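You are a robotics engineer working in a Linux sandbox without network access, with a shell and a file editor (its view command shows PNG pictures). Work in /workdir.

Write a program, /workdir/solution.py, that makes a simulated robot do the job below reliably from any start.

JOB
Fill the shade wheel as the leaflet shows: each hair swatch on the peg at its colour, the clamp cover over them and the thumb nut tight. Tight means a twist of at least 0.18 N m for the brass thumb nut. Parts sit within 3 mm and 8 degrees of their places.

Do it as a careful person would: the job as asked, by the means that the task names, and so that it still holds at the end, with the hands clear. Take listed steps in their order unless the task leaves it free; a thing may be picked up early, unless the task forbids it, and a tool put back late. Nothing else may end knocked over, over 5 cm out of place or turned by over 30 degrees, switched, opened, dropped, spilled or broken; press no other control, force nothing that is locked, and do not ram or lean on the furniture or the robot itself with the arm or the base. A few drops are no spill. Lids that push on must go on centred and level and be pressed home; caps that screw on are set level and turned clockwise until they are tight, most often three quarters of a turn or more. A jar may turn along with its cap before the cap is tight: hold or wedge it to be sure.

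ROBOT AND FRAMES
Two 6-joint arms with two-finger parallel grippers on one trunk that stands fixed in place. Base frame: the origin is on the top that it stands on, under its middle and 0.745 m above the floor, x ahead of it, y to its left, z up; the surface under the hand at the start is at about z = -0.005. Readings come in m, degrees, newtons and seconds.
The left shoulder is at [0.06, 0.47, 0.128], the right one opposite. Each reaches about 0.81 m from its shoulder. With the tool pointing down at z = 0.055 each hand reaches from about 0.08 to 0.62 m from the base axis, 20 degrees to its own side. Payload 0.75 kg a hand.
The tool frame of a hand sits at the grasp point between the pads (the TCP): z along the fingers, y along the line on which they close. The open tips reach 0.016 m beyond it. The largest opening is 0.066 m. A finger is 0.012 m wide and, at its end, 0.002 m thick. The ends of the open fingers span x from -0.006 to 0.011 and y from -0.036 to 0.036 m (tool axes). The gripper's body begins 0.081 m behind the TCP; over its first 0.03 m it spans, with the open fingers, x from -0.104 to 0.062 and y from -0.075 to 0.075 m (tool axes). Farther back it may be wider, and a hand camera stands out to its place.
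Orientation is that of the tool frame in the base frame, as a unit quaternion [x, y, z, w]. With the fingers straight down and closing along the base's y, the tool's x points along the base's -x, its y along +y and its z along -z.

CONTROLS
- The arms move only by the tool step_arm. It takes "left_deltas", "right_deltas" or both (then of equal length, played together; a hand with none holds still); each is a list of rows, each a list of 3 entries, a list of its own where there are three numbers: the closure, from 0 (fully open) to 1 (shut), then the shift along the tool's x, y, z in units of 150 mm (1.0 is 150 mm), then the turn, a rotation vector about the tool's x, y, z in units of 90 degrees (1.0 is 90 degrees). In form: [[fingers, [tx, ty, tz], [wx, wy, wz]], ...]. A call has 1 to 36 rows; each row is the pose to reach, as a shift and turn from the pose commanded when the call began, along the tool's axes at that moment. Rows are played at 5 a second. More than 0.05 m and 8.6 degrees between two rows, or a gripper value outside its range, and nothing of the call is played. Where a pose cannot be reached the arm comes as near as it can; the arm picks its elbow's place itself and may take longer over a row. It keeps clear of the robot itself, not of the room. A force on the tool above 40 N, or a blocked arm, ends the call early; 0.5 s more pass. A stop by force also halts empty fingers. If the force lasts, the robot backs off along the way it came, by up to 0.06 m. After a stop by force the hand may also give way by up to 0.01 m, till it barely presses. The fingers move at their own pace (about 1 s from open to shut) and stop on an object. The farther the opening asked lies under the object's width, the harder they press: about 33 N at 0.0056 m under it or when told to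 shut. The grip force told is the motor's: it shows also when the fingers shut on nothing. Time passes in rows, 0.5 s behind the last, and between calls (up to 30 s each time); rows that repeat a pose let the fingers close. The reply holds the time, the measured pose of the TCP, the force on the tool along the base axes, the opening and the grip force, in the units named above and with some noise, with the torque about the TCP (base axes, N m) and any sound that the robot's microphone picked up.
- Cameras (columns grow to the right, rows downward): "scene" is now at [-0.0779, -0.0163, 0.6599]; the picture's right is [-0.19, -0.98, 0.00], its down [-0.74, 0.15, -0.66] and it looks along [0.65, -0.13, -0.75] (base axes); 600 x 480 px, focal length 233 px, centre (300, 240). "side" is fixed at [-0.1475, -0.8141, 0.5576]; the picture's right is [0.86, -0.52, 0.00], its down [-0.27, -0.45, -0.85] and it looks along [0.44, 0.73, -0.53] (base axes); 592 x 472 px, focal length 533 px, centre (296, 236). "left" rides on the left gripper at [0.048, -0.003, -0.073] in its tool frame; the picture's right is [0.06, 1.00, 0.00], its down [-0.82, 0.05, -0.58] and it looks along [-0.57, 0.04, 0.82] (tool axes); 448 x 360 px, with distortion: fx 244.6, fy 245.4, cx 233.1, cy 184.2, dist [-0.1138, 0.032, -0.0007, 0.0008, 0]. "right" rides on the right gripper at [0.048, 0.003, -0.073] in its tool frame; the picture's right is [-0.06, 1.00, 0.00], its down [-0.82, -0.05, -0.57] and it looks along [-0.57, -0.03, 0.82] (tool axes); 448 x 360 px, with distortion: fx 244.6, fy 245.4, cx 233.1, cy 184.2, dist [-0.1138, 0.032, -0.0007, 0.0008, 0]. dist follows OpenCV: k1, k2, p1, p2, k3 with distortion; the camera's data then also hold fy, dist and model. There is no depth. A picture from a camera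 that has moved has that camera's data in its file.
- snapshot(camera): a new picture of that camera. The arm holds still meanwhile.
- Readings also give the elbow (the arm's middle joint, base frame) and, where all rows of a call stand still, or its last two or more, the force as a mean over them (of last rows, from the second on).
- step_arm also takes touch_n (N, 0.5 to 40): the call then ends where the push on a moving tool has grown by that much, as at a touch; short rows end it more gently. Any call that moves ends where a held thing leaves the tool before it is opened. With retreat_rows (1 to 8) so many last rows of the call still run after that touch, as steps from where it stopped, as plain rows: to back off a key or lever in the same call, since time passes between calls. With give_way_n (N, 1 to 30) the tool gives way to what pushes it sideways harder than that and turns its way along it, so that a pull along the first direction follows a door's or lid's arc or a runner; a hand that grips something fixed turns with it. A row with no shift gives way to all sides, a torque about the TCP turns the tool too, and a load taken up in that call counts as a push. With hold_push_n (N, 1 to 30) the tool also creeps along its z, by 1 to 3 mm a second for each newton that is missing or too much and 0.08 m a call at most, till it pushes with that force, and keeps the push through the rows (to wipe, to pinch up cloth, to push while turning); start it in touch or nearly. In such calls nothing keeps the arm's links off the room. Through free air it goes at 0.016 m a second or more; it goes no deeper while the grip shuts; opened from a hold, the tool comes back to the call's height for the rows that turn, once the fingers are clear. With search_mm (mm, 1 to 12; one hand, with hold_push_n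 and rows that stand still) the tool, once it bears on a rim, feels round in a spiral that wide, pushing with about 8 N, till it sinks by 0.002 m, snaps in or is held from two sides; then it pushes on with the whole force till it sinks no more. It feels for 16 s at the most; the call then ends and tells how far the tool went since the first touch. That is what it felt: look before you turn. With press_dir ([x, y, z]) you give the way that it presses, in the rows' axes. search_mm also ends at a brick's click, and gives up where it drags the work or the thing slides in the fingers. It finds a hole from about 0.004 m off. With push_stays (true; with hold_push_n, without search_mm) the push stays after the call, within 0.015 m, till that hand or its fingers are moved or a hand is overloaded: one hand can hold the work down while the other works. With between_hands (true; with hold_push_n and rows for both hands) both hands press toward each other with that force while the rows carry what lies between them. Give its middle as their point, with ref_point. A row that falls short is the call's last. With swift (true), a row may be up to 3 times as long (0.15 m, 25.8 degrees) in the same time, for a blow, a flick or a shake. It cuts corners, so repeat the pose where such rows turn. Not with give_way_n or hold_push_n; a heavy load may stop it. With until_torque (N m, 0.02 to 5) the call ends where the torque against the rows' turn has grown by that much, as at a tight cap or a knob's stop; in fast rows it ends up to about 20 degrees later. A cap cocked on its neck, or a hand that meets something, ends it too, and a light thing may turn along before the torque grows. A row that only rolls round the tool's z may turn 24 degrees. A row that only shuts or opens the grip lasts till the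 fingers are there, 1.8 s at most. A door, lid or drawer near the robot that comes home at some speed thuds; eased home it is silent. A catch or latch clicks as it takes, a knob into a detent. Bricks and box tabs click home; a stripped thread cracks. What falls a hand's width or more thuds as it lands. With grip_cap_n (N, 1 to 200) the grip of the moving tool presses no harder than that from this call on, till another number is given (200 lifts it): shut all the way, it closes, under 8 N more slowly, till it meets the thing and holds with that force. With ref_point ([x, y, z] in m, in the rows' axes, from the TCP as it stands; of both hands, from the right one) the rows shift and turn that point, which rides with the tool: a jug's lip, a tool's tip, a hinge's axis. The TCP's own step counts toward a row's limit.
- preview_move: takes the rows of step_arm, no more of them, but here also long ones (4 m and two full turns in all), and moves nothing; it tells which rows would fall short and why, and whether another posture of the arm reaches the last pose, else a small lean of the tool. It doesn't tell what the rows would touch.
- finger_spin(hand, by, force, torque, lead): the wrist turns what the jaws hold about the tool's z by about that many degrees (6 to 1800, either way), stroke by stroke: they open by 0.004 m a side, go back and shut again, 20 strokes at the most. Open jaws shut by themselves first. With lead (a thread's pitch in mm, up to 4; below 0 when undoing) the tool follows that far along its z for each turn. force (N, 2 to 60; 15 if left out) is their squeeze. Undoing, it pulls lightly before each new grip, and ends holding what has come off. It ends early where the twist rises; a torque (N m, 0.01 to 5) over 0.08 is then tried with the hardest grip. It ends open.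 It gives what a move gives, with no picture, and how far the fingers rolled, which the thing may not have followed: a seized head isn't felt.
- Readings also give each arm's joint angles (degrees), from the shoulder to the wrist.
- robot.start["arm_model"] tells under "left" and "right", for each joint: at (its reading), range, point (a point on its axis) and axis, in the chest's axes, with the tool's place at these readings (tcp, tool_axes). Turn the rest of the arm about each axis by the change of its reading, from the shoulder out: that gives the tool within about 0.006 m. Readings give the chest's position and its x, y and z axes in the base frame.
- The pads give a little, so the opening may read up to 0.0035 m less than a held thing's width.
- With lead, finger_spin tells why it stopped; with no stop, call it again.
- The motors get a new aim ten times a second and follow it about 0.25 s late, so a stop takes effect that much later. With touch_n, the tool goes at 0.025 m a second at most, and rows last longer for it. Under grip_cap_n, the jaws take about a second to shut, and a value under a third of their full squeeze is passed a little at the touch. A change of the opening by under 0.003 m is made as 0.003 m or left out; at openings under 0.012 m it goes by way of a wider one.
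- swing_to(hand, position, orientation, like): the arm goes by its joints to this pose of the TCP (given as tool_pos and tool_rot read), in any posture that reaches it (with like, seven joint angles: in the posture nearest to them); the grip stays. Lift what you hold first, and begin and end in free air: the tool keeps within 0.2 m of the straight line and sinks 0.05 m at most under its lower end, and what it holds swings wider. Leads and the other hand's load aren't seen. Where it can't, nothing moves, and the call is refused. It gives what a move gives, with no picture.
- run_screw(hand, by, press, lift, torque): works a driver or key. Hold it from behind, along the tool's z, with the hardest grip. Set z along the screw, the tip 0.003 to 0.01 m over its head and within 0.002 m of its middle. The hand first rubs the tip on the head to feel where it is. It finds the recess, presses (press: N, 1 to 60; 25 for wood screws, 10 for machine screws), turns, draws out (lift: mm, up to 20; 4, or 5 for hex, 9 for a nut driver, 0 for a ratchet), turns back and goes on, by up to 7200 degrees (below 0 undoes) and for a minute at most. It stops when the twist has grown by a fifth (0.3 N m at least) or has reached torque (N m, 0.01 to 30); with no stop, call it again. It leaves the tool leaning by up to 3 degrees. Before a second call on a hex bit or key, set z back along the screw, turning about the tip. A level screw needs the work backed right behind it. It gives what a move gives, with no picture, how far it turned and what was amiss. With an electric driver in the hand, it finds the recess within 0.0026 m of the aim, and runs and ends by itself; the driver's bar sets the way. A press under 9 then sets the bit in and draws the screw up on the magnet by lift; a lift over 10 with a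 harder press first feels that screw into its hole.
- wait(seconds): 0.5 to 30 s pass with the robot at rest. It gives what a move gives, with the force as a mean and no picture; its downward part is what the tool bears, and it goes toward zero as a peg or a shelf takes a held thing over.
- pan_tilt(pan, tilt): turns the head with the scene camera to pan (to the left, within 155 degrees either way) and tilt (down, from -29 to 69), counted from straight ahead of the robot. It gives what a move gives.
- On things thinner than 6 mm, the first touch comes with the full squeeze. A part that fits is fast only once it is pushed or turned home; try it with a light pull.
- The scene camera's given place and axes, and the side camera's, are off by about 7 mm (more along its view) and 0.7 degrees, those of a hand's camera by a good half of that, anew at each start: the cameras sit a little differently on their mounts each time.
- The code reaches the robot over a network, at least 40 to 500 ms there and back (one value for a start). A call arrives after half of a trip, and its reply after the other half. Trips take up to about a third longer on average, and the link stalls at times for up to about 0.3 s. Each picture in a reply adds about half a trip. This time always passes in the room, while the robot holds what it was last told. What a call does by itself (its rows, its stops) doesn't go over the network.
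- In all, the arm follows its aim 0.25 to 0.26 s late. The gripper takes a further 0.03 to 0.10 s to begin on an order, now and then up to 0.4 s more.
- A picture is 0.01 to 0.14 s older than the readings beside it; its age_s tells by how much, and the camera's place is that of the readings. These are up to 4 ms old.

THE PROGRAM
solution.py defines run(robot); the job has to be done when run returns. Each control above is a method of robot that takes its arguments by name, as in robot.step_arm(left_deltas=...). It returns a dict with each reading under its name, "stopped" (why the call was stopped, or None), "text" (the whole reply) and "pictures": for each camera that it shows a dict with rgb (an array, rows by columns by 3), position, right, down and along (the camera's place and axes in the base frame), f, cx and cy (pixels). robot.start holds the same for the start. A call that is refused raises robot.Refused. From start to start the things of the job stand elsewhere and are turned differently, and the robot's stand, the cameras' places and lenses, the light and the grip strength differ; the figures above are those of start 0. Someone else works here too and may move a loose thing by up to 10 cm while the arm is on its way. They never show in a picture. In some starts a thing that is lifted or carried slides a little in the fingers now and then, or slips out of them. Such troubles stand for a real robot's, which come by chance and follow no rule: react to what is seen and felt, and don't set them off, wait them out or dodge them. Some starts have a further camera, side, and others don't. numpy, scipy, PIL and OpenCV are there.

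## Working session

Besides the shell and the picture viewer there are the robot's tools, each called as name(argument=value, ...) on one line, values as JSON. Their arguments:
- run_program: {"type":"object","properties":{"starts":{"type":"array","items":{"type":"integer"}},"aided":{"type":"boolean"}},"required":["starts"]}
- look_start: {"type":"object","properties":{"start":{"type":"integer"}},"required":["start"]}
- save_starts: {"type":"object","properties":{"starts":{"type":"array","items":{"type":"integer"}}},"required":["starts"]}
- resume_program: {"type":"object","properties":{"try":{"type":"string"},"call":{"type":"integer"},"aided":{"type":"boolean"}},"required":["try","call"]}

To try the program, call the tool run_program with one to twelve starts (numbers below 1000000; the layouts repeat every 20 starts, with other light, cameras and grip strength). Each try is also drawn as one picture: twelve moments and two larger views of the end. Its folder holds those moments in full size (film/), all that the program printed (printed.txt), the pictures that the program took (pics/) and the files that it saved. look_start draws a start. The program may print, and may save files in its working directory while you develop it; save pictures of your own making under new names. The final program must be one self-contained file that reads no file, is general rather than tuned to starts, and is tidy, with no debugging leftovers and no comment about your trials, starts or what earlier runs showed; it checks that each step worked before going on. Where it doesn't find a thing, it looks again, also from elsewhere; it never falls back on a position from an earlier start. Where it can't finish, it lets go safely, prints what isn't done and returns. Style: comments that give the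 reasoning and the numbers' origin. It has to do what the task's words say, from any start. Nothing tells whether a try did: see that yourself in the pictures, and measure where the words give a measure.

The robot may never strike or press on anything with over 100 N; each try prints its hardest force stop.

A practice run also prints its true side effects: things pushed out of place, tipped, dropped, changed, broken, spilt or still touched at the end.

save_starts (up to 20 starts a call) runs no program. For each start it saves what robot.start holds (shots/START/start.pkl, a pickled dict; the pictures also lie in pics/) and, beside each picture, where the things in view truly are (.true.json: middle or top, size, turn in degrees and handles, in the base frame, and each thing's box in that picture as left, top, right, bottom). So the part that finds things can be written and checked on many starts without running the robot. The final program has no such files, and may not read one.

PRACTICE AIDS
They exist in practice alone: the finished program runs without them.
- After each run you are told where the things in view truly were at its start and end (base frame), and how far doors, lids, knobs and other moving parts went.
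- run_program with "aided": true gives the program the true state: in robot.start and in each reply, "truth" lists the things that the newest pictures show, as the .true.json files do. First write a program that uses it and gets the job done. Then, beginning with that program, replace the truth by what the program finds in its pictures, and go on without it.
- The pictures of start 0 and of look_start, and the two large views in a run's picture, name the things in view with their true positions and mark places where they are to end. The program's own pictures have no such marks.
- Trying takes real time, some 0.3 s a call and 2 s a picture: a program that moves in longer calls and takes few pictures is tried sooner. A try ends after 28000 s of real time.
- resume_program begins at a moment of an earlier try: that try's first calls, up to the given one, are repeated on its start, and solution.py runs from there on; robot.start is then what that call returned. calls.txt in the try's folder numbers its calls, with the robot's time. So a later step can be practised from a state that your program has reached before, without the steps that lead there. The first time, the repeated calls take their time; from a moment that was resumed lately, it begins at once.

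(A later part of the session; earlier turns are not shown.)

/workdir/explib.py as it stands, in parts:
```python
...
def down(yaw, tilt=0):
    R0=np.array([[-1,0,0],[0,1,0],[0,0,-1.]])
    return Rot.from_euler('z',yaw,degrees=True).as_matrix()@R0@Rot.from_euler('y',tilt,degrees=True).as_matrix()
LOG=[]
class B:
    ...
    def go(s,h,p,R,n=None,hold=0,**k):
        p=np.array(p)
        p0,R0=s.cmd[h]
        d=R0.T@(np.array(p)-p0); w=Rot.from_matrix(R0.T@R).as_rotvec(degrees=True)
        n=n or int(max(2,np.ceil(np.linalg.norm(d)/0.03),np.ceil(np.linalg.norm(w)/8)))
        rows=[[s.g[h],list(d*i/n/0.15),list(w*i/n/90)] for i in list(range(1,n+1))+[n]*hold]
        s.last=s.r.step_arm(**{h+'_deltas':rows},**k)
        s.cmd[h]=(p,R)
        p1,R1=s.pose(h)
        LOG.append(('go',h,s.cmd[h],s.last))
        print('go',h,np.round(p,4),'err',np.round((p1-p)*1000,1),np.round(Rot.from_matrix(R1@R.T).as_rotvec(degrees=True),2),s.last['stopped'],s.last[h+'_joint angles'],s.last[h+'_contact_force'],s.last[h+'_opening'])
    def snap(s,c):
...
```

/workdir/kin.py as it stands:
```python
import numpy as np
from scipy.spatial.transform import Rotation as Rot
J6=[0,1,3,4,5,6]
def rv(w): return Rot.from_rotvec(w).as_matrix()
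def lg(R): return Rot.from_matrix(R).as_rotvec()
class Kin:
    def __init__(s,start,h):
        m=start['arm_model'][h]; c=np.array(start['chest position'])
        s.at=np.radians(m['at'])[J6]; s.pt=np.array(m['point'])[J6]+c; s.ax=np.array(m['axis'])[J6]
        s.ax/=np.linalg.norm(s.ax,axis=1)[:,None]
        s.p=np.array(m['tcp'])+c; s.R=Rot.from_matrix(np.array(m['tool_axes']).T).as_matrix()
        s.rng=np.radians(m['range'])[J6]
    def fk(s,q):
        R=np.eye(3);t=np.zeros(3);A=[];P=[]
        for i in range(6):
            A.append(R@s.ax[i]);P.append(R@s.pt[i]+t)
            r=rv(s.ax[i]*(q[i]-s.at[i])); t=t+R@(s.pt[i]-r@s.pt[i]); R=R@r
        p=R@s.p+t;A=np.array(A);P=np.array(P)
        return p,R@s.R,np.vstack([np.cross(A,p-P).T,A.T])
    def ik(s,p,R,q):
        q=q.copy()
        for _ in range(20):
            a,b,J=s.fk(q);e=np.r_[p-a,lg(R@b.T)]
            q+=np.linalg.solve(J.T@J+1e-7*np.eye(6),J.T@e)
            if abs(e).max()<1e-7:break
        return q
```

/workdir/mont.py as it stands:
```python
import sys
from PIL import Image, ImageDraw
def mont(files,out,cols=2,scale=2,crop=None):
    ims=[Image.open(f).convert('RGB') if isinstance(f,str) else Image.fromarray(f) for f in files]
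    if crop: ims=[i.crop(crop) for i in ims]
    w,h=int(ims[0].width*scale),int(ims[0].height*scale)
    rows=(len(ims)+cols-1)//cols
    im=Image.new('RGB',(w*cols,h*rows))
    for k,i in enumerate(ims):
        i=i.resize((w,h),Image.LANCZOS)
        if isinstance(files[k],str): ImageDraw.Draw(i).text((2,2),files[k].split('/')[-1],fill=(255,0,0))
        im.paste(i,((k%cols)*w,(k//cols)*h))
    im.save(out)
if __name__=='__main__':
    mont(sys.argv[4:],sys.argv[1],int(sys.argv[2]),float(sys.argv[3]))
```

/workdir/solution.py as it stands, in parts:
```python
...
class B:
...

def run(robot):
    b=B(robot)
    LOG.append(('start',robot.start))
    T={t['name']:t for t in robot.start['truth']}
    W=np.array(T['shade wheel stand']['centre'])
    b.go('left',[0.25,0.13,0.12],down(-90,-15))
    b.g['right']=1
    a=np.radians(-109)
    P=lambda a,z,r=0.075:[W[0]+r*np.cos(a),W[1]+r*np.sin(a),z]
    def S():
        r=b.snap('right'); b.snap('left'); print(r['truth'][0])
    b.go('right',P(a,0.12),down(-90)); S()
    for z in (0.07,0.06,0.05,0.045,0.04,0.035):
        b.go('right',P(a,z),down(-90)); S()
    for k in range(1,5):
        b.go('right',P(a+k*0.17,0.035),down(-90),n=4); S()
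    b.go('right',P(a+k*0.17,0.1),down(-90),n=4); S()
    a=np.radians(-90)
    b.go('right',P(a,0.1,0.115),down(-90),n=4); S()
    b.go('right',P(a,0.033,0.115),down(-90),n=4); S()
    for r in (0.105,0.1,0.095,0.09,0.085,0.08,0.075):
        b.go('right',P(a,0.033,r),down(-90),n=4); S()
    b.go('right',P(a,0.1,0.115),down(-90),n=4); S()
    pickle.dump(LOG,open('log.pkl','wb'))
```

View /workdir/v/a.png

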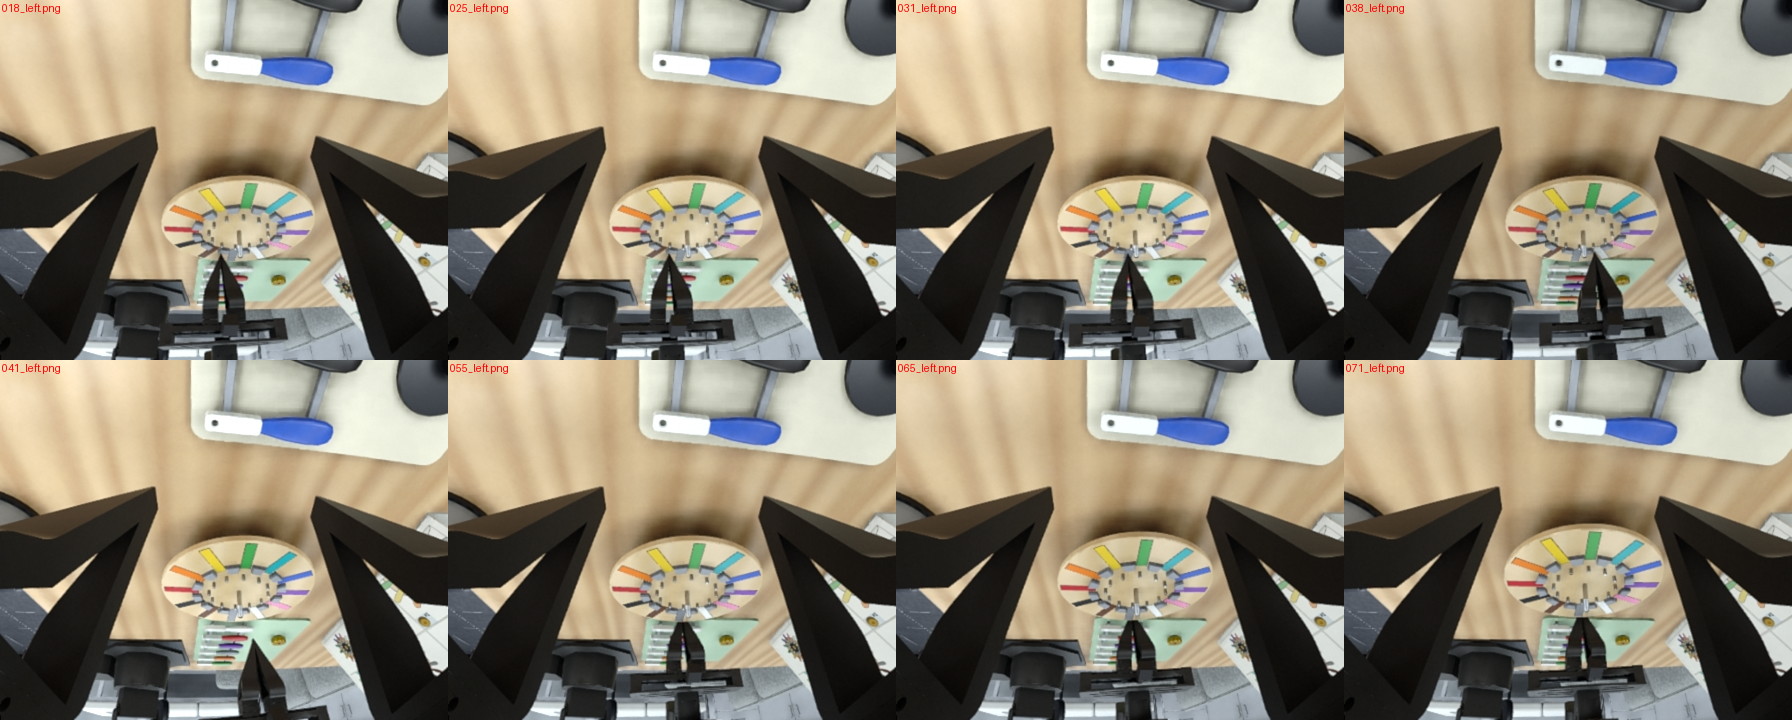

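```bash
cd /workdir; cat > vis0.py <<'E'
import numpy as np, cv2
from scipy.special import ndtr
from scipy.spatial.transform import Rotation as Rot
def T(R=np.eye(3),p=(0,0,0)):
    M=np.eye(4);M[:3,:3]=R;M[:3,3]=p;return M
def rv(w): return Rot.from_rotvec(w).as_matrix()
def lg(R): return Rot.from_matrix(R[:3,:3]).as_rotvec()
def rz(a): return rv([0,0,a])
inv=np.linalg.inv
def ap(M,P): return np.asarray(P)@M[:3,:3].T+M[:3,3]
class Pic:
    def __init__(s,d):
        s.rgb=d['rgb'];s.img=d['rgb'].astype(np.float32)
        s.T=T(Rot.from_matrix(np.array([d['right'],d['down'],d['along']]).T).as_matrix(),d['position'])
        s.f=np.array([d['f'],d.get('fy',d['f'])]);s.c=np.array([d['cx'],d['cy']])-0.5;s.k=np.array(d.get('dist',np.zeros(5)))
    def proj(s,P):
        z=np.maximum(P[...,2],1e-3);x=P[...,0]/z;y=P[...,1]/z;r=x*x+y*y;k1,k2,p1,p2,k3=s.k
        rr=np.minimum(r,3);g=1+rr*(k1+rr*k2)
        return np.stack([x*g+2*p1*x*y+p2*(r+2*x*x),y*g+p1*(r+2*y*y)+2*p2*x*y],-1)*s.f+s.c
    def at(s,uv,img=None,interp=cv2.INTER_LINEAR):
        img=s.img if img is None else img
        m=uv.reshape(-1,2).astype(np.float32);n=len(m);pad=-n%1024
        m=np.vstack([m,np.zeros((pad,2),np.float32)]).reshape(-1,1024,2)
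        o=cv2.remap(img,m,None,interp,borderMode=cv2.BORDER_REPLICATE)
        return o.reshape((-1,)+img.shape[2:])[:n].reshape(uv.shape[:-1]+img.shape[2:])
    def inside(s,uv,m=4):
        h,w=s.img.shape[:2];return (uv[...,0]>m)&(uv[...,0]<w-1-m)&(uv[...,1]>m)&(uv[...,1]<h-1-m)
def fingermask(p):
    d=(cv2.GaussianBlur(p.img,(0,0),1).max(2)<85).astype(np.uint8)
    d[:120]=0
    return cv2.dilate(cv2.morphologyEx(d,cv2.MORPH_OPEN,np.ones((5,5))),np.ones((13,13)))
def edges(p,uv,nrm,gap,reach,sig=0.75):
    tan=np.stack([-nrm[:,1],nrm[:,0]],1);W=6
    s=np.arange(-2*reach-W,2*reach+W+1)*0.5
    P=p.at(uv[:,None,None]+nrm[:,None,None]*s[None,:,None,None]+tan[:,None,None]*np.array([-1,0,1])[None,None,:,None]).mean(2)-45
    x=np.arange(-W,W+1)*0.5
    B=np.stack([ndtr((-x-gap[:,None]/2)/sig),ndtr((x-gap[:,None]/2)/sig)],2)
    Q=np.linalg.qr(B)[0]
    win=np.lib.stride_tricks.sliding_window_view(P,2*W+1,axis=1) # n,S,3,w
    ex=((win@Q[:,None])**2).sum((2,3))-(win.sum(3)**2).sum(2)/(2*W+1)
    tot=win.var(3).sum(2)*(2*W+1)
    sc=ex/(tot+1500)
    i=np.clip(sc.argmax(1),1,sc.shape[1]-2);k=np.arange(len(i))
    a,b,c=sc[k,i-1],sc[k,i],sc[k,i+1]
    off=(i-2*reach+np.clip(0.5*(a-c)/np.minimum(a-2*b+c,-1e-9),-1,1))*0.5
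    return off,b
def stripes(r0=0.0495,r1=0.0895,hw=0.0055):
    P=[];D=[];K=[]
    for k in range(12):
        R=rz(-k*np.pi/6)
        for t in np.linspace(0.25,0.93,6):
            for sg in(1,-1): P.append(R@[r0+t*(r1-r0),sg*hw,0]);D.append(R@[1,0,0]);K.append(0)
        for t in(-0.5,0,0.5):
            for j,r in enumerate((r0,r1)): P.append(R@[r,t*hw,0]);D.append(R@[0,1,0]);K.append(1+j)
        for t in (0.25,0.5,0.75):
            R2=R@rz(t*np.pi/6);P.append(R2@[0.092,0,0]);D.append(R2@[0,1,0]);K.append(3)
    return np.array(P),np.array(D),np.array(K)
COL=np.array([[205,50,55],[240,130,50],[240,205,60],[75,165,80],[50,175,180],[70,100,205],[135,70,175],[240,140,185],[245,245,245],[150,150,158],[105,62,48],[45,45,48]],float)
WOOD=np.array([230,195,150.])
def coarse(p,C):
    # C: wheel in cam
    P=[];c=[]
    for k in range(12):
        for r in(0.06,0.072,0.084):
            P.append(rz(-k*np.pi/6)@[r,0,0]);c.append(COL[k])
        for r in(0.068,0.084):
          for t in(0.33,0.67):P.append(rz(-(k+t)*np.pi/6)@[r,0,0]);c.append(WOOD)
        P.append(rz(-(k+.5)*np.pi/6)@[0.04,0,0]);c.append(WOOD)
    P=np.array(P);c=np.array(c);fm=fingermask(p).astype(np.float32);im=cv2.GaussianBlur(p.img,(0,0),2)
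    rng=np.random.default_rng(0)
    for sc in(1,0.7,0.5,0.3,0.2,0.1):
        w=rng.normal(size=(3000,3))*0.06*sc;t=rng.normal(size=(3000,3))*0.008*sc;w[0]=0;t[0]=0
        Q=ap(C,np.einsum('nij,mj->nmi',rv(w),P)+t[:,None]);uv=p.proj(Q)
        e=np.minimum(np.linalg.norm(p.at(uv,im)-c,axis=2),110);e[(~p.inside(uv))|(p.at(uv,fm)>0)]=55
        i=e.mean(1).argmin();C=C@T(rv(w[i]),t[i])
    return C
def fit(p,C,M,reaches=(6,4,3,2)):
    P,D,K=M;fm=fingermask(p).astype(np.float32)
    for reach in reaches:
        uv=p.proj(ap(C,P));t=p.proj(ap(C,P+D*1e-4))-uv;t/=np.linalg.norm(t,axis=1)[:,None];n=np.stack([t[:,1],-t[:,0]],1)
        gap=abs(((p.proj(ap(C,P+np.cross(D,[0,0,1])*0.0005))-uv)*n).sum(1))*(K<3)
        off,sc=edges(p,uv,n,gap,reach);ok=p.inside(uv)&(p.at(uv,fm)==0)&(sc>0.4)
        tg=uv+n*off[:,None]
        for it in range(6):
            f=lambda C:((p.proj(ap(C,P))-tg)*n).sum(1)
            r=f(C);J=np.stack([(f(C@T(rv(e[:3]),e[3:]))-r)/1e-6 for e in np.eye(6)*1e-6],1)
            w=ok/(1+(r/(0.2*reach))**2)*np.where(K==3,0.1,1)
            d=-np.linalg.solve((J.T*w)@J+np.eye(6),(J.T*w)@r);C=C@T(rv(d[:3]),d[3:])
    return C,(tg,n,ok,r)
E
cat > an2.py <<'E'
import pickle
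from vis0 import *
from scipy.optimize import least_squares
np.set_printoptions(precision=2,suppress=True,linewidth=200,floatmode='fixed')
L=pickle.load(open('runs/004_start0/log.pkl','rb'))
pics=[Pic(e[2]['pictures']['right']) for e in L if e[0]=='snap'][:-8]
L3=pickle.load(open('runs/003_start0/log.pkl','rb'))
pics+=[Pic(e[2]['pictures']['right']) for e in L3[:6]]
W=T(rz(np.radians(176)),[0.273,-0.068,0.035])
g=np.array([0.0495,0.0895,0.0055])
Cs=[coarse(p,inv(p.T)@W) for p in pics]
for it in range(4):
    M=stripes(*g);obs=[]
    for i,p in enumerate(pics):
        Cs[i],o=fit(p,Cs[i],M);obs.append(o)
    H=np.zeros((3,3));b=np.zeros(3)
    dM=[stripes(*(g+e))[0] for e in np.eye(3)*1e-6]
    for p,C,(tg,n,ok,r) in zip(pics,Cs,obs):
        f=lambda C,P:((p.proj(ap(C,P))-tg)*n).sum(1)
        r=f(C,M[0]);J=np.stack([(f(C@T(rv(e[:3]),e[3:]),M[0])-r)/1e-6 for e in np.eye(6)*1e-6]+[(f(C,P)-r)/1e-6 for P in dM],1)
        w=ok/(1+(r/0.4)**2);A=(J.T*w)@J;v=(J.T*w)@r;S=A[6:,:6]@inv(A[:6,:6]);H+=A[6:,6:]-S@A[:6,6:];b+=v[6:]-S@v[:6]
    g-=np.linalg.solve(H,b);print(g*1000)
for i,(p,C,(tg,n,ok,r)) in enumerate(zip(pics,Cs,obs)):
    Wm=p.T@C
    if i>45 or i%3==0: print(i,ok.sum(),'%.2f'%np.median(abs(r[ok])),(Wm[:3,3]-W[:3,3])*1000,np.degrees(lg(Wm[:3,:3]@W[:3,:3].T)))
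pickle.dump((pics,Cs),open('wheelviews.pkl','wb'))
E
time python3 an2.py
```

```text
[48.88 89.38  5.47]
[48.80 89.37  5.46]
[48.78 89.36  5.46]
[48.78 89.36  5.46]
0 185 0.10 [6.86 4.38 0.07] [-0.26 -1.99  2.07]
3 178 0.10 [6.34 4.46 0.09] [-0.22 -1.92  2.09]
6 171 0.11 [ 6.30  4.09 -0.25] [-0.24 -1.97  2.08]
9 167 0.08 [ 6.42  4.01 -0.19] [-0.29 -1.93  2.07]
12 170 0.08 [6.40 4.35 0.03] [-0.25 -1.94  2.09]
15 176 0.10 [6.13 4.45 0.10] [-0.21 -1.98  2.11]
18 182 0.10 [6.20 4.33 0.09] [-0.20 -2.04  2.13]
21 186 0.10 [6.71 4.62 0.42] [-0.22 -2.00  2.08]
24 188 0.09 [6.99 4.61 0.20] [-0.14 -1.98  2.03]
27 185 0.10 [6.71 4.75 0.21] [-0.18 -2.02  2.05]
30 181 0.12 [6.04 4.61 0.27] [-0.18 -1.96  2.13]
33 181 0.10 [5.82 4.55 0.25] [-0.19 -1.94  2.15]
36 183 0.11 [5.96 4.70 0.06] [-0.21 -1.92  2.14]
39 187 0.10 [6.44 4.32 0.05] [-0.22 -1.97  2.09]
42 187 0.10 [6.58 4.61 0.15] [-0.24 -2.01  2.08]
45 185 0.10 [6.43 4.41 0.10] [-0.22 -1.97  2.08]
46 183 0.09 [6.26 4.68 0.35] [-0.22 -1.99  2.12]
47 182 0.10 [6.24 4.52 0.19] [-0.23 -2.01  2.10]
48 182 0.09 [6.32 4.89 0.18] [-0.22 -1.97  2.12]
49 181 0.10 [6.32 4.90 0.17] [-0.20 -1.96  2.12]
50 176 0.10 [ 5.21 -2.20  0.64] [-0.38 -2.76  2.36]
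51 225 0.10 [ 3.11  6.64 -0.72] [-0.51 -1.79  1.72]
52 176 0.09 [ 7.27 -2.61 -0.18] [-0.49 -2.71  2.11]
53 216 0.11 [8.74 5.48 2.55] [-0.14 -2.14  2.13]
54 205 0.09 [0.68 7.42 2.27] [-0.62 -1.97  2.23]
55 204 0.15 [1.66 6.18 1.84] [-0.71 -2.07  1.91]
56 187 0.08 [-1.27  4.83  1.96] [-0.76 -2.12  2.39]
57 184 0.09 [0.26 0.71 2.59] [-0.73 -2.64  2.20]
58 188 0.11 [7.06 5.41 1.94] [-0.28 -1.96  2.20]
59 178 0.09 [ 7.40 -1.65 -0.97] [-0.38 -2.68  2.10]
60 176 0.08 [ 8.59 -0.84  1.44] [-0.18 -2.57  2.17]
61 195 0.09 [8.96 5.10 4.49] [-0.04 -2.18  2.35]
62 194 0.10 [1.11 6.93 2.76] [-0.68 -2.09  2.42]
63 173 0.10 [6.62 6.24 3.08] [-0.49 -1.88  2.35]
64 190 0.10 [0.00 0.15 2.79] [-0.68 -2.60  2.26]
65 200 0.08 [0.42 0.35 2.60] [-0.64 -2.67  2.19]
66 194 0.11 [-0.43  2.96  1.62] [-0.83 -2.36  2.20]
67 208 0.08 [ 9.16 -0.17 -0.37] [-0.19 -2.57  1.94]
68 197 0.09 [-1.88  2.73  2.87] [-0.75 -2.17  2.49]
69 211 0.14 [-0.82  1.27  1.89] [-0.82 -2.44  2.35]
70 194 0.12 [-0.41  0.39  1.76] [-0.77 -2.65  2.19]
71 205 0.09 [ 8.46 -1.45  0.68] [-0.27 -2.77  2.08]
72 178 0.10 [ 6.88 -2.17  0.55] [-0.36 -2.70  2.22]
73 147 0.07 [-1.68  1.83  2.15] [-0.72 -2.55  2.26]
74 200 0.11 [2.95 7.32 2.55] [-0.79 -2.09  2.20]
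75 230 0.14 [ 7.72  4.18 -2.94] [-0.16 -1.89  1.53]
76 164 0.11 [ 5.53  4.13 -0.34] [-0.19 -1.97  2.14]
77 176 0.14 [5.05 7.61 4.37] [-0.07 -2.03  2.67]
78 168 0.14 [4.91 7.71 4.59] [-0.07 -2.02  2.68]
79 112 0.11 [4.67 2.90 1.00] [-0.49 -2.06  2.42]
80 179 0.14 [-4.45  4.26  2.39] [-1.00 -2.33  2.65]
real	0m31.121s
user	0m30.155s
sys	0m2.057s
```

```bash
cd /workdir; cat > an3.py <<'E'
import pickle
from vis0 import *
from mont import mont
pics,Cs=pickle.load(open('wheelviews.pkl','rb'))
# rectified, symmetric-averaged views at several heights
xs=np.arange(0.028,0.064,0.00006);ys=np.arange(-0.008,0.026,0.00006)
X,Y=np.meshgrid(xs,ys);outs=[]
for z in (0,0.003,0.004,0.005,0.006,0.007):
    acc=[]
    for i in (0,30,76,77,78,79,80):
        p,C=pics[i],Cs[i];fm=fingermask(p).astype(np.float32)
        for k in range(12):
            uv=p.proj(ap(C@T(rz(k*np.pi/6)),np.stack([X,Y,X*0+z],-1)))
            if p.inside(uv).all() and p.at(uv[::20,::20],fm).max()==0: acc.append(p.at(uv,interp=cv2.INTER_CUBIC))
    o=np.clip(np.mean(acc,0),0,255).astype(np.uint8)
    for x in range(30,64,2):
        u=int((x/1000-xs[0])/0.00006);cv2.line(o,(u,0),(u,10),(0,0,0));cv2.putText(o,str(x),(u-8,22),0,0.35,(0,0,0))
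    for y in range(-6,26,2):
        u=int((y/1000-ys[0])/0.00006);cv2.line(o,(0,u),(10,u),(0,0,0));cv2.putText(o,str(y),(12,u+4),0,0.35,(0,0,0))
    outs.append(o)
mont(outs,'v/a.png',3,1)
mont([pics[80].rgb[60:220,150:350],pics[77].rgb[90:250,150:350]],'v/b.png',2,4.5)
E
python3 an3.py
```

```text
(no output)
```

View /workdir/v/a.png

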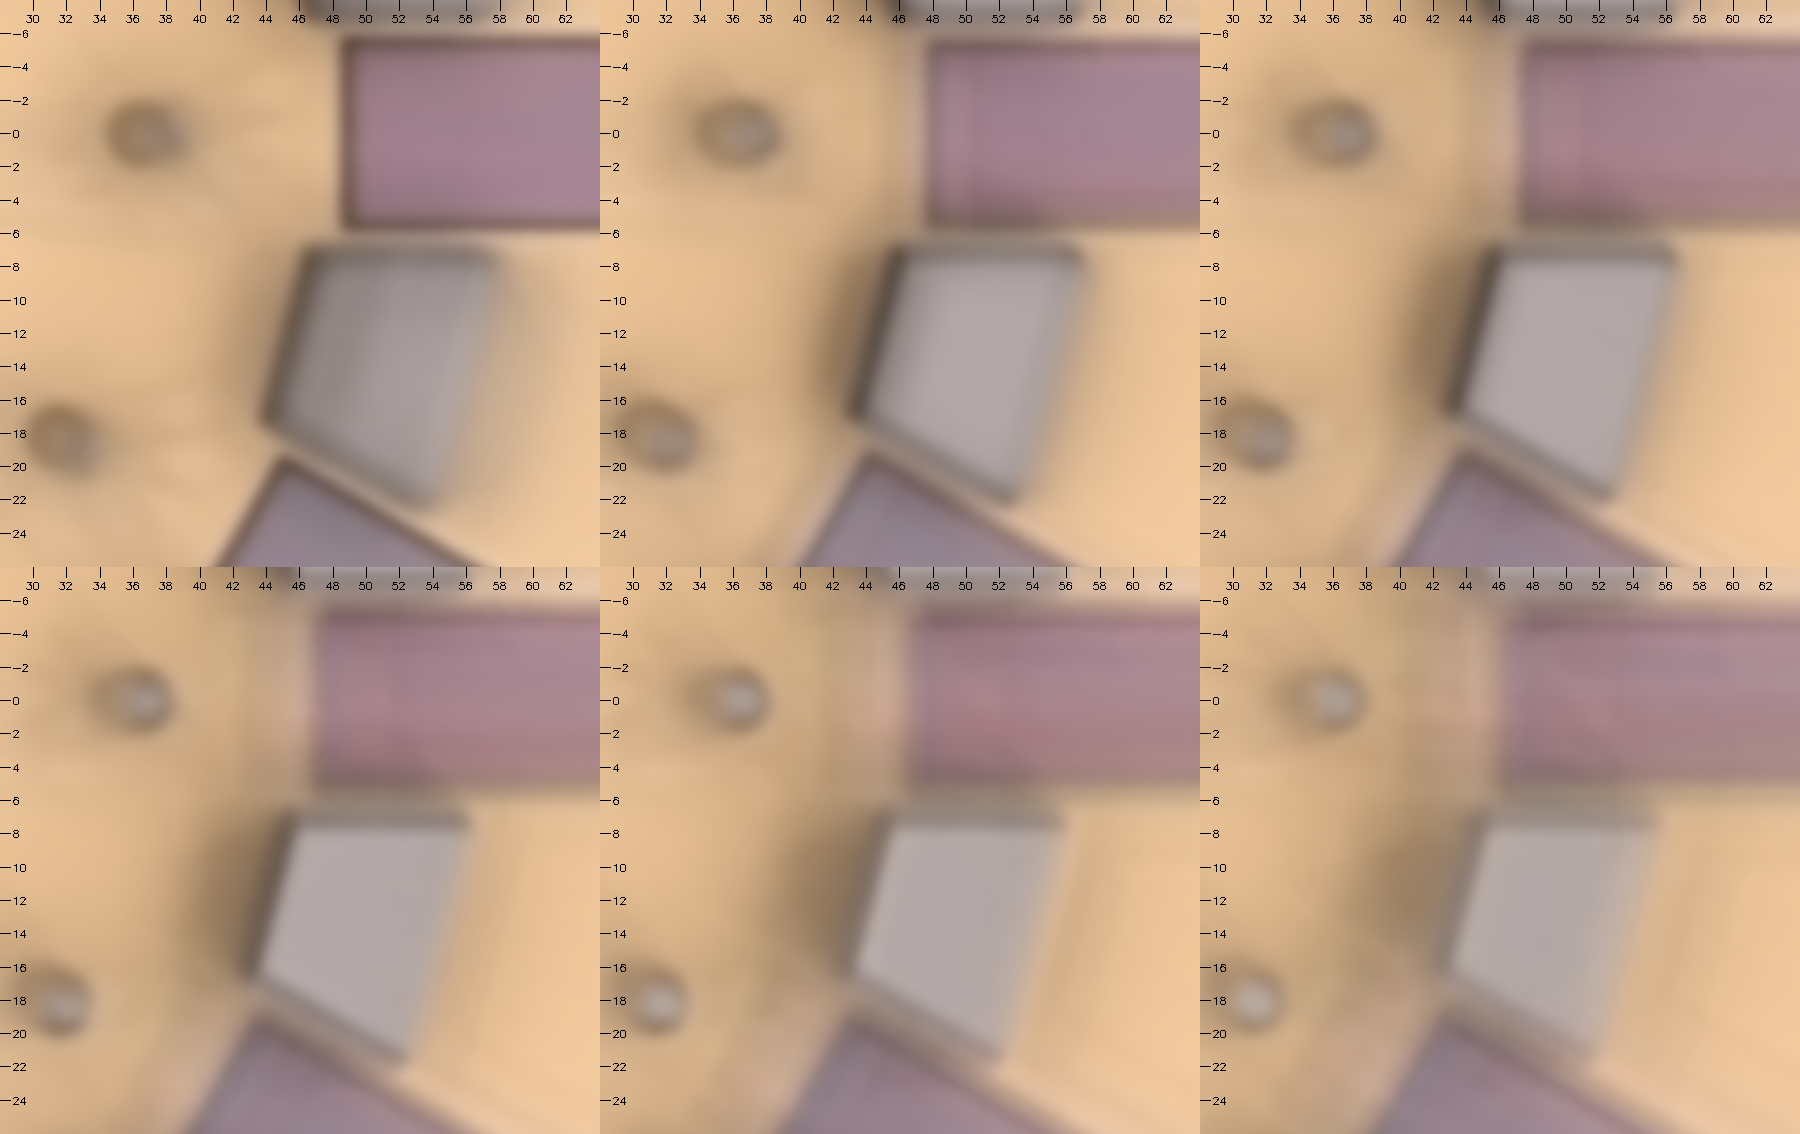

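View /workdir/v/b.png

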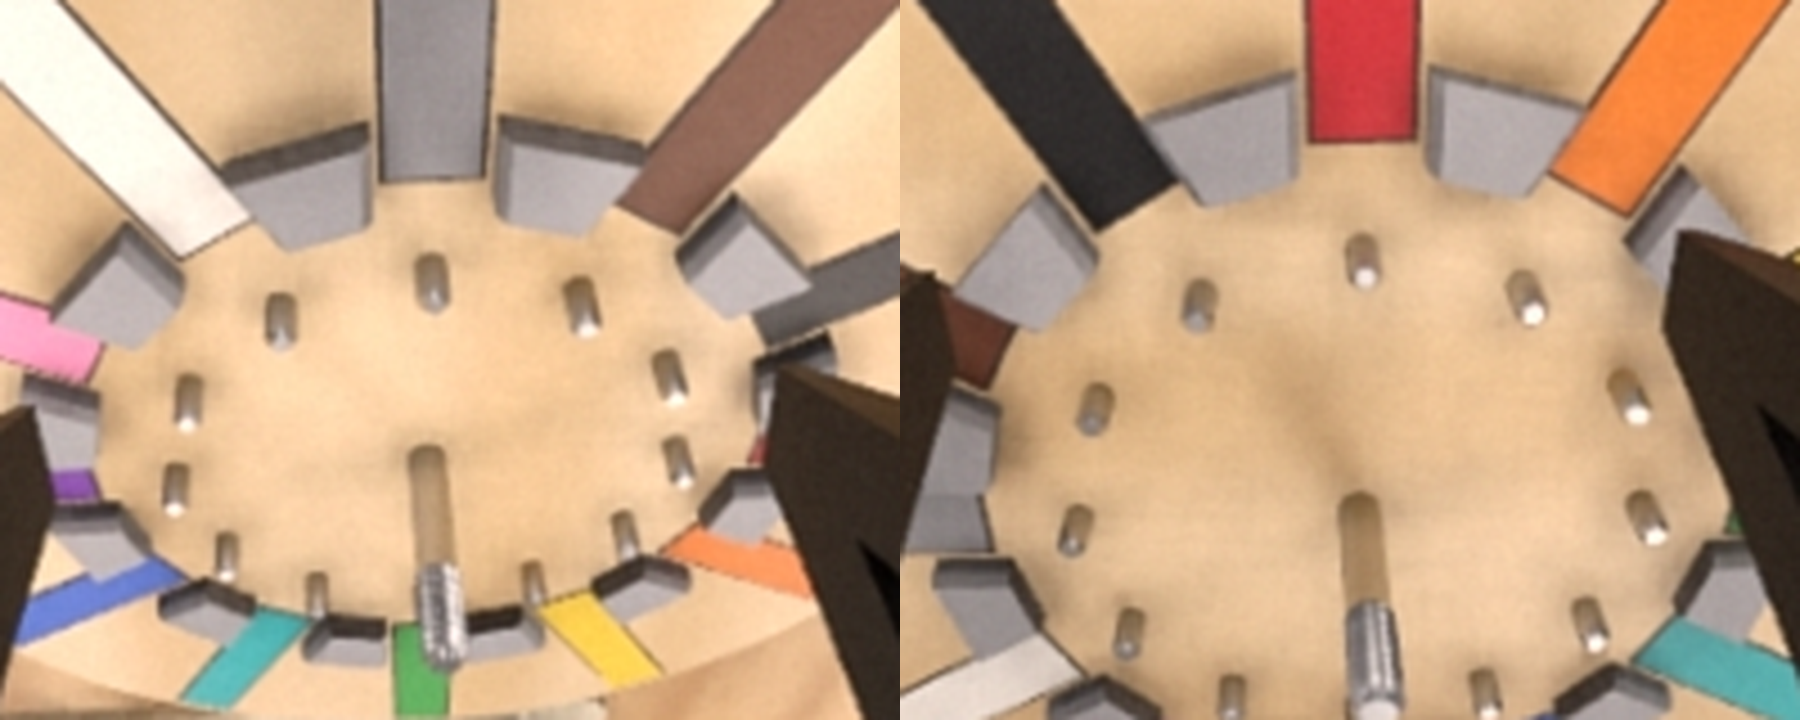

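```bash
cd /workdir; cat > an4.py <<'E'
import pickle
from vis0 import *
from kin import Kin,J6
from scipy.optimize import least_squares
np.set_printoptions(precision=2,suppress=True,linewidth=200,floatmode='fixed')
pics,Cs=pickle.load(open('wheelviews.pkl','rb'))
L=pickle.load(open('runs/004_start0/log.pkl','rb'));L3=pickle.load(open('runs/003_start0/log.pkl','rb'))
rs=[e[3] for e in L if e[0]=='snap'][:-8]+[e[3] for e in L3[:6]]
K=Kin(L[0][1],'right')
Xs=[inv(T(Rot.from_quat(r['right_tool_rot']).as_matrix(),r['right_tool_pos']))@p.T for r,p in zip(rs,pics)]
X=T(Rot.from_matrix([x[:3,:3] for x in Xs]).mean().as_matrix(),np.median([x[:3,3] for x in Xs],0))
print(X*1000,np.std([x[:3,3] for x in Xs],0)*1000)
print(np.array([(x[:3,3]-X[:3,3])*1000 for x in Xs])[::4].T)
qs=[]
for r,p in zip(rs,pics):
    M=p.T@inv(X);qs.append(K.ik(M[:3,3],M[:3,:3],np.radians(r['right_joint angles'])[J6]))
idx=list(range(0,49,4))+list(range(49,len(pics)))
def res(x,mode):
    W=T(rz(np.radians(176)+x[3]),np.array([0.273,-0.068,0.035])+x[:3]);o=[]
    for i in idx:
        p,R,J=K.fk(qs[i]+x[4:10]*(mode==0))
        if mode==1: R=rv(x[4:7])@R
        cam=T(R,p)@X@T(rv(x[10:13]),x[13:16])
        C=Cs[i].copy();C[:3,3]*=1+x[16];E=cam@C
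        o.append(np.r_[(E[:3,3]-W[:3,3])*1000,np.degrees(lg(E[:3,:3]@W[:3,:3].T))*4])
    return np.r_[np.ravel(o),x[:2]*3000,x[2]*300,x[3]*200,x[4:10]*10]
for mode in(0,1):
    s=least_squares(res,np.zeros(17),args=(mode,));x=s.x
    r=s.fun[:len(idx)*6].reshape(-1,6)
    print('W',x[:3]*1000,np.degrees(x[3]),'dq',np.degrees(x[4:10]),'mount',np.degrees(X[:3,:3]@x[10:13]),X[:3,:3]@x[13:16]*1000,'scale',x[16]);print(r.std(0))
print(r[13:].T)
E
python3 an4.py
```

```text
[[ -60.38 -816.60 -574.04   48.06]
 [ 998.18  -49.42  -34.69    3.24]
 [  -0.04 -575.09  818.09  -72.74]
 [   0.00    0.00    0.00 1000.00]] [0.19 0.19 0.27]
[[-0.41 -0.48  0.00  0.03 -0.15  0.05  0.02 -0.05  0.04 -0.01 -0.10 -0.17 -0.09  0.04  0.25 -0.35  0.23  0.18 -0.15  0.39 -0.04]
 [ 0.29  0.04 -0.08 -0.18  0.40 -0.04 -0.18 -0.14  0.05  0.17  0.15 -0.20  0.27  0.02 -0.30  0.36  0.25 -0.06  0.04 -0.12  0.26]
 [ 1.32 -0.02 -0.17 -0.01  0.08 -0.12 -0.04  0.23 -0.05  0.12  0.00 -0.05  0.03  0.06  0.14  0.11 -0.13  0.14 -0.28  1.12  0.54]]
W [-0.02  0.06  3.22] -0.27164666349753613 dq [-1.17 -0.07 -0.10  2.32  0.90  0.00] mount [ 0.22 -0.32  0.95] [ 3.79 -1.84  2.29] scale -0.009619613930137385
[0.19 0.18 0.18 0.29 0.23 0.12]
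W [-0.31  2.26  0.54] 0.013872369643470052 dq [ 0.45  2.34 -1.92  0.00  0.00 -0.00] mount [ 0.22 -0.29  0.29] [ 3.94 -2.38  3.09] scale -0.008976816640022285
[0.44 0.57 0.93 0.49 0.40 0.77]
[[-0.26 -0.34 -0.39  0.11  0.03  0.48 -0.15  0.61  0.69  0.27 -0.32  0.56  0.42  0.28  0.61  0.27  0.11  0.39 -0.41  0.56  0.87  0.43  0.16  0.15 -0.38  0.25 -0.88 -0.63 -0.20 -0.36 -0.20 -1.20]
 [ 0.30  0.08  0.77 -0.41  0.79  0.69  1.37  0.43  0.87  0.41 -0.23  0.58  1.53  0.40  1.10  1.35  1.25  0.77  0.37  1.95  1.62  0.59  0.28 -0.07  0.16  0.92  0.05 -0.15  1.07  1.11  0.35 -0.64]
 [-0.73 -0.04 -0.45 -0.30  0.22  0.50  0.40  0.79  0.42  0.35 -0.83  0.35  1.51  0.68  1.33  1.17  0.81  0.52 -0.77  2.72  2.43 -0.12 -0.10 -0.09 -0.83  0.52 -2.27 -0.97  0.61  0.74  0.87 -0.37]
 [-0.13 -0.97  0.04 -1.51  0.07  0.36  0.17  0.16  0.08 -0.24 -1.26 -0.30  0.46 -0.18 -0.74  0.32  0.44 -0.03 -0.58  0.52  0.10 -0.08 -0.65 -0.89  0.24 -0.77 -0.10 -0.10  0.65  0.65 -1.06 -1.00]
 [ 0.34 -0.62  0.56 -0.56 -0.17  0.28  0.07  0.13 -0.42  0.32 -0.71 -0.37 -0.04 -0.30  0.56 -0.18 -0.47 -0.26 -0.56  0.79 -0.03 -0.48 -0.84 -0.42 -0.54 -0.32  0.65  0.30  0.04  0.10 -0.02 -0.37]
 [-0.18  0.86 -1.69 -0.17 -0.32  0.16 -1.08  0.74 -0.13 -0.01 -0.15 -0.18  0.40  0.76  0.47  0.18 -0.12 -0.06 -0.84  1.41  0.72 -0.19 -0.31  0.25 -0.01 -0.10 -2.37 -0.08  1.81  1.83  0.80  1.47]]
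```

```bash
cd /workdir; python3 - <<'E'
s=open('explib.py').read()+open('kin.py').read()
s+='''
def run(robot):
    b=B(robot);h='right'
    LOG.append(('start',robot.start))
    K=Kin(robot.start,h)
    p=np.array([0.32,-0.03,0.12]);R=down(30,10)
    q=K.ik(p,R,K.at)
    t=time.time()
    b.last=robot.swing_to(hand=h,position=list(p),orientation=list(Rot.from_matrix(R).as_quat()),like=list(np.insert(np.degrees(q),2,0)))
    print(b.last['text'],time.time()-t,np.degrees(q))
    b.cmd[h]=(p,R)
    mid=np.radians([0,-0.5,0,0,0,0])
    for j,span in enumerate([0.8,2.0,1.6,1.2,1.2,0.9]):
        qr=np.radians(b.last[h+'_joint angles'])[J6]
        qc=qr+mid
        b.go(h,*K.fk(qc)[:2],n=2,hold=1)
        st=[0.04,0.08,0.07,0.06,0.06,0.1][j]
        for d in np.r_[np.arange(st,span,st),0,-np.arange(st,span,st)+span*0.4]:
            x=qc.copy();x[j]+=np.radians(d)
            b.go(h,*K.fk(x)[:2],n=1)
            LOG.append(('id',j,x,b.last))
    pickle.dump(LOG,open('log.pkl','wb'))
'''
open('solution.py','w').write(s.replace("        print('go'","        0 and print('go'"))
E
```

```text
(no output)
```

run_program(starts=[0,7], aided=true)

```text
start 0: the program ran to its end; ended at 215 s after 235 calls; force stops 0; side effects: none; picture: runs/006_start0/film.png
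truly, at the start (base frame, m): shade wheel stand middle [0.273, -0.068, 0.034], turned 86.0 degrees; red hair swatch middle [0.265, -0.307, 0.012], turned -7.0 degrees; orange hair swatch middle [0.247, -0.456, 0.012], turned -7.0 degrees; yellow hair swatch middle [0.29, 0.218, 0.012], turned -4.0 degrees; green hair swatch middle [0.242, -0.506, 0.012], turned -7.0 degrees; teal hair swatch middle [0.3, 0.368, 0.012], turned -4.0 degrees; blue hair swatch middle [0.284, 0.119, 0.012], turned -4.0 degrees; purple hair swatch middle [0.259, -0.357, 0.012], turned -7.0 degrees; pink hair swatch middle [0.293, 0.268, 0.012], turned -4.0 degrees; white hair swatch middle [0.27, -0.258, 0.012], turned -7.0 degrees; grey hair swatch middle [0.253, -0.407, 0.012], turned -7.0 degrees; brown hair swatch middle [0.296, 0.318, 0.012], turned -4.0 degrees; black hair swatch middle [0.287, 0.168, 0.012], turned -4.0 degrees; clamp cover middle [0.407, 0.176, 0.009], turned -94.0 degrees; brass thumb nut middle [0.381, -0.336, 0.009], turned -97.0 degrees; cream parts board middle [0.345, 0.24, 0.001], turned -94.0 degrees
truly, at the end (base frame, m): shade wheel stand middle [0.273, -0.068, 0.034], turned 86.0 degrees; red hair swatch middle [0.265, -0.307, 0.012], turned -7.0 degrees; orange hair swatch middle [0.247, -0.456, 0.012], turned -7.0 degrees; yellow hair swatch middle [0.29, 0.218, 0.012], turned -4.0 degrees; green hair swatch middle [0.242, -0.506, 0.012], turned -7.0 degrees; teal hair swatch middle [0.3, 0.368, 0.012], turned -4.0 degrees; blue hair swatch middle [0.284, 0.119, 0.012], turned -4.0 degrees; purple hair swatch middle [0.259, -0.357, 0.012], turned -7.0 degrees; pink hair swatch middle [0.293, 0.268, 0.012], turned -4.0 degrees; white hair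 swatch middle [0.27, -0.258, 0.012], turned -7.0 degrees; grey hair swatch middle [0.253, -0.407, 0.012], turned -7.0 degrees; brown hair swatch middle [0.296, 0.318, 0.012], turned -4.0 degrees; black hair swatch middle [0.287, 0.168, 0.012], turned -4.0 degrees; clamp cover middle [0.407, 0.176, 0.009], turned -94.0 degrees; brass thumb nut middle [0.381, -0.336, 0.009], turned -97.0 degrees; cream parts board middle [0.345, 0.24, 0.001], turned -94.0 degrees
time_s: 1.3
left_tool_pos: [0.307, 0.1781, 0.2518]
left_tool_rot: [0.0, 1.0, 0.005, -0.003]
left_contact_force: [-3.0, 4.3, -3.1]
left_ft_torque: [-0.15, 0.04, -0.04]
left_opening: 0.066
left_finger_force: 0.0
left_joint angles: [49.8, 5.1, 0.0, 79.1, -0.1, 96.4, 49.8]
left_elbow: [0.1158, 0.404, 0.4221]
right_tool_pos: [0.3187, -0.0344, 0.1131]
right_tool_rot: [-0.253, 0.963, -0.034, -0.091]
right_contact_force: [-13.3, -22.7, -5.2]
right_ft_torque: [-0.35, 0.12, 0.01]
right_opening: 0.066
right_finger_force: 0.2
right_joint angles: [57.6, 41.1, 0.0, 50.0, 4.3, 99.2, 28.5]
right_elbow: [0.1899, -0.2648, 0.315]
chest position: [0.0001, -0.0001, 0.1282]
chest axes: [[1.0, 0.0, 0.0], [0.0, 1.0, 0.0], [0.0, 0.0, 1.0]]
head pan, tilt: [-11.2, 48.6] 0.7268936634063721 [57.63131721 40.97959597 48.82977604  4.69935256 99.07898178 27.96943157]

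start 7: the program ran to its end; ended at 200 s after 235 calls; force stops 0; side effects: none; picture: runs/006_start7/film.png
truly, at the start (base frame, m): shade wheel stand middle [0.347, -0.013, 0.034], turned 23.0 degrees; red hair swatch middle [0.305, -0.269, 0.012], turned 12.0 degrees; orange hair swatch middle [0.337, -0.416, 0.012], turned 12.0 degrees; yellow hair swatch middle [0.255, 0.253, 0.012], turned 6.0 degrees; green hair swatch middle [0.347, -0.464, 0.012], turned 12.0 degrees; teal hair swatch middle [0.24, 0.402, 0.012], turned 6.0 degrees; blue hair swatch middle [0.265, 0.153, 0.012], turned 6.0 degrees; purple hair swatch middle [0.315, -0.318, 0.012], turned 12.0 degrees; pink hair swatch middle [0.25, 0.302, 0.012], turned 6.0 degrees; white hair swatch middle [0.294, -0.22, 0.012], turned 12.0 degrees; grey hair swatch middle [0.326, -0.367, 0.012], turned 12.0 degrees; brown hair swatch middle [0.245, 0.352, 0.012], turned 6.0 degrees; black hair swatch middle [0.26, 0.203, 0.012], turned 6.0 degrees; clamp cover middle [0.393, 0.256, 0.009], turned -13.0 degrees; brass thumb nut middle [0.403, -0.304, 0.009], turned -89.0 degrees; cream parts board middle [0.306, 0.283, 0.001], turned -84.0 degrees
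truly, at the end (base frame, m): shade wheel stand middle [0.347, -0.013, 0.034], turned 23.0 degrees; red hair swatch middle [0.305, -0.269, 0.012], turned 12.0 degrees; orange hair swatch middle [0.337, -0.416, 0.012], turned 12.0 degrees; yellow hair swatch middle [0.255, 0.253, 0.012], turned 6.0 degrees; green hair swatch middle [0.347, -0.464, 0.012], turned 12.0 degrees; teal hair swatch middle [0.24, 0.402, 0.012], turned 6.0 degrees; blue hair swatch middle [0.265, 0.153, 0.012], turned 6.0 degrees; purple hair swatch middle [0.315, -0.318, 0.012], turned 12.0 degrees; pink hair swatch middle [0.25, 0.302, 0.012], turned 6.0 degrees; white hair swatch middle [0.294, -0.22, 0.012], turned 12.0 degrees; grey hair swatch middle [0.326, -0.367, 0.012], turned 12.0 degrees; brown hair swatch middle [0.245, 0.352, 0.012], turned 6.0 degrees; black hair swatch middle [0.26, 0.203, 0.012], turned 6.0 degrees; clamp cover middle [0.393, 0.256, 0.009], turned -13.0 degrees; brass thumb nut middle [0.403, -0.304, 0.009], turned -89.0 degrees; cream parts board middle [0.306, 0.283, 0.001], turned -84.0 degrees
time_s: 1.1
left_tool_pos: [0.3602, 0.2144, 0.2297]
left_tool_rot: [0.0, 1.0, 0.005, -0.003]
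left_contact_force: [0.3, 1.1, 0.5]
left_ft_torque: [-0.04, 0.14, -0.04]
left_opening: 0.066
left_finger_force: 0.1
left_joint angles: [40.5, 7.2, 0.0, 80.6, -0.3, 92.8, 40.5]
left_elbow: [0.1342, 0.4069, 0.418]
right_tool_pos: [0.3214, -0.0312, 0.1181]
right_tool_rot: [-0.253, 0.963, -0.027, -0.086]
right_contact_force: [3.9, 5.6, 7.0]
right_ft_torque: [-0.41, 0.2, -0.02]
right_opening: 0.066
right_finger_force: 0.1
right_joint angles: [57.5, 41.4, 0.0, 48.5, 4.5, 99.5, 28.3]
right_elbow: [0.1909, -0.265, 0.3141]
chest position: [0.0001, -0.0001, 0.1281]
chest axes: [[1.0, 0.0, 0.0], [0.0, 1.0, 0.0], [0.0, 0.0, 1.0]]
head pan, tilt: [-1.1, 55.9] 0.6202976703643799 [57.63513928 40.97437011 48.81573737  4.69860357 99.10049209 27.96793513]
```

```bash
cd /workdir; ls runs; cat > plot.py <<'E'
import numpy as np,cv2
def plot(series,w=440,h=330,title=''):
    im=np.full((h,w,3),255,np.uint8);X=np.concatenate([s[0] for s in series]);Y=np.concatenate([s[1] for s in series])
    x0,x1,y0,y1=X.min(),X.max()+1e-9,Y.min(),Y.max()+1e-9
    f=lambda x,y:(int(45+(x-x0)/(x1-x0)*(w-55)),int(h-20-(y-y0)/(y1-y0)*(h-35)))
    for t in np.linspace(0,1,5):
        y=y0+t*(y1-y0);x=x0+t*(x1-x0);cv2.line(im,f(x0,y),f(x1,y),(225,)*3);cv2.line(im,f(x,y0),f(x,y1),(225,)*3)
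        cv2.putText(im,'%.2f'%y,(0,f(x0,y)[1]+4),0,0.4,(0,0,0));cv2.putText(im,'%.2f'%x,(f(x,y0)[0]-25,h-4),0,0.4,(0,0,0))
    for s,c in zip(series,[(200,0,0),(0,0,220),(0,150,0),(150,0,150),(0,150,150),(200,150,0)]):
        P=[f(x,y) for x,y in zip(s[0],s[1])]
        for i,p in enumerate(P):
            cv2.circle(im,p,2,c,-1)
            if i and len(s)<3:cv2.line(im,P[i-1],p,c,1,cv2.LINE_AA)
    cv2.putText(im,title,(50,12),0,0.45,(0,0,0));return im
E
cat > an5.py <<'E'
import pickle,glob
from kin import *
from plot import plot
from mont import mont
ims=[]
for f in sorted(glob.glob('runs/00[67]_*/log.pkl')):
    L=pickle.load(open(f,'rb'));h='right';K=Kin(L[0][1],h)
    for j in range(6):
        c=[];q=[]
        for e in L:
            if e[0]=='id' and e[1]==j:
                r=e[3];qr=np.radians(r[h+'_joint angles'])[J6];p,R,J=K.fk(qr)
                A=np.vstack([J[:3]/1.5e-4,np.eye(6)/np.radians(0.035)]);qr=qr+np.linalg.lstsq(A,np.r_[(r[h+'_tool_pos']-p)/1.5e-4,np.zeros(6)],rcond=None)[0]
                c.append(e[2][j]);q.append(qr[j])
        c=np.degrees(c);q=np.degrees(q)
        ims.append(plot([(c-c[0],q-c[0])],title='joint %d'%j))
mont(ims,'v/a.png',4,1)
E
python3 an5.py
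```

```text
002_start6
003_start0
004_start0
005_start0
006_start0
006_start7
```

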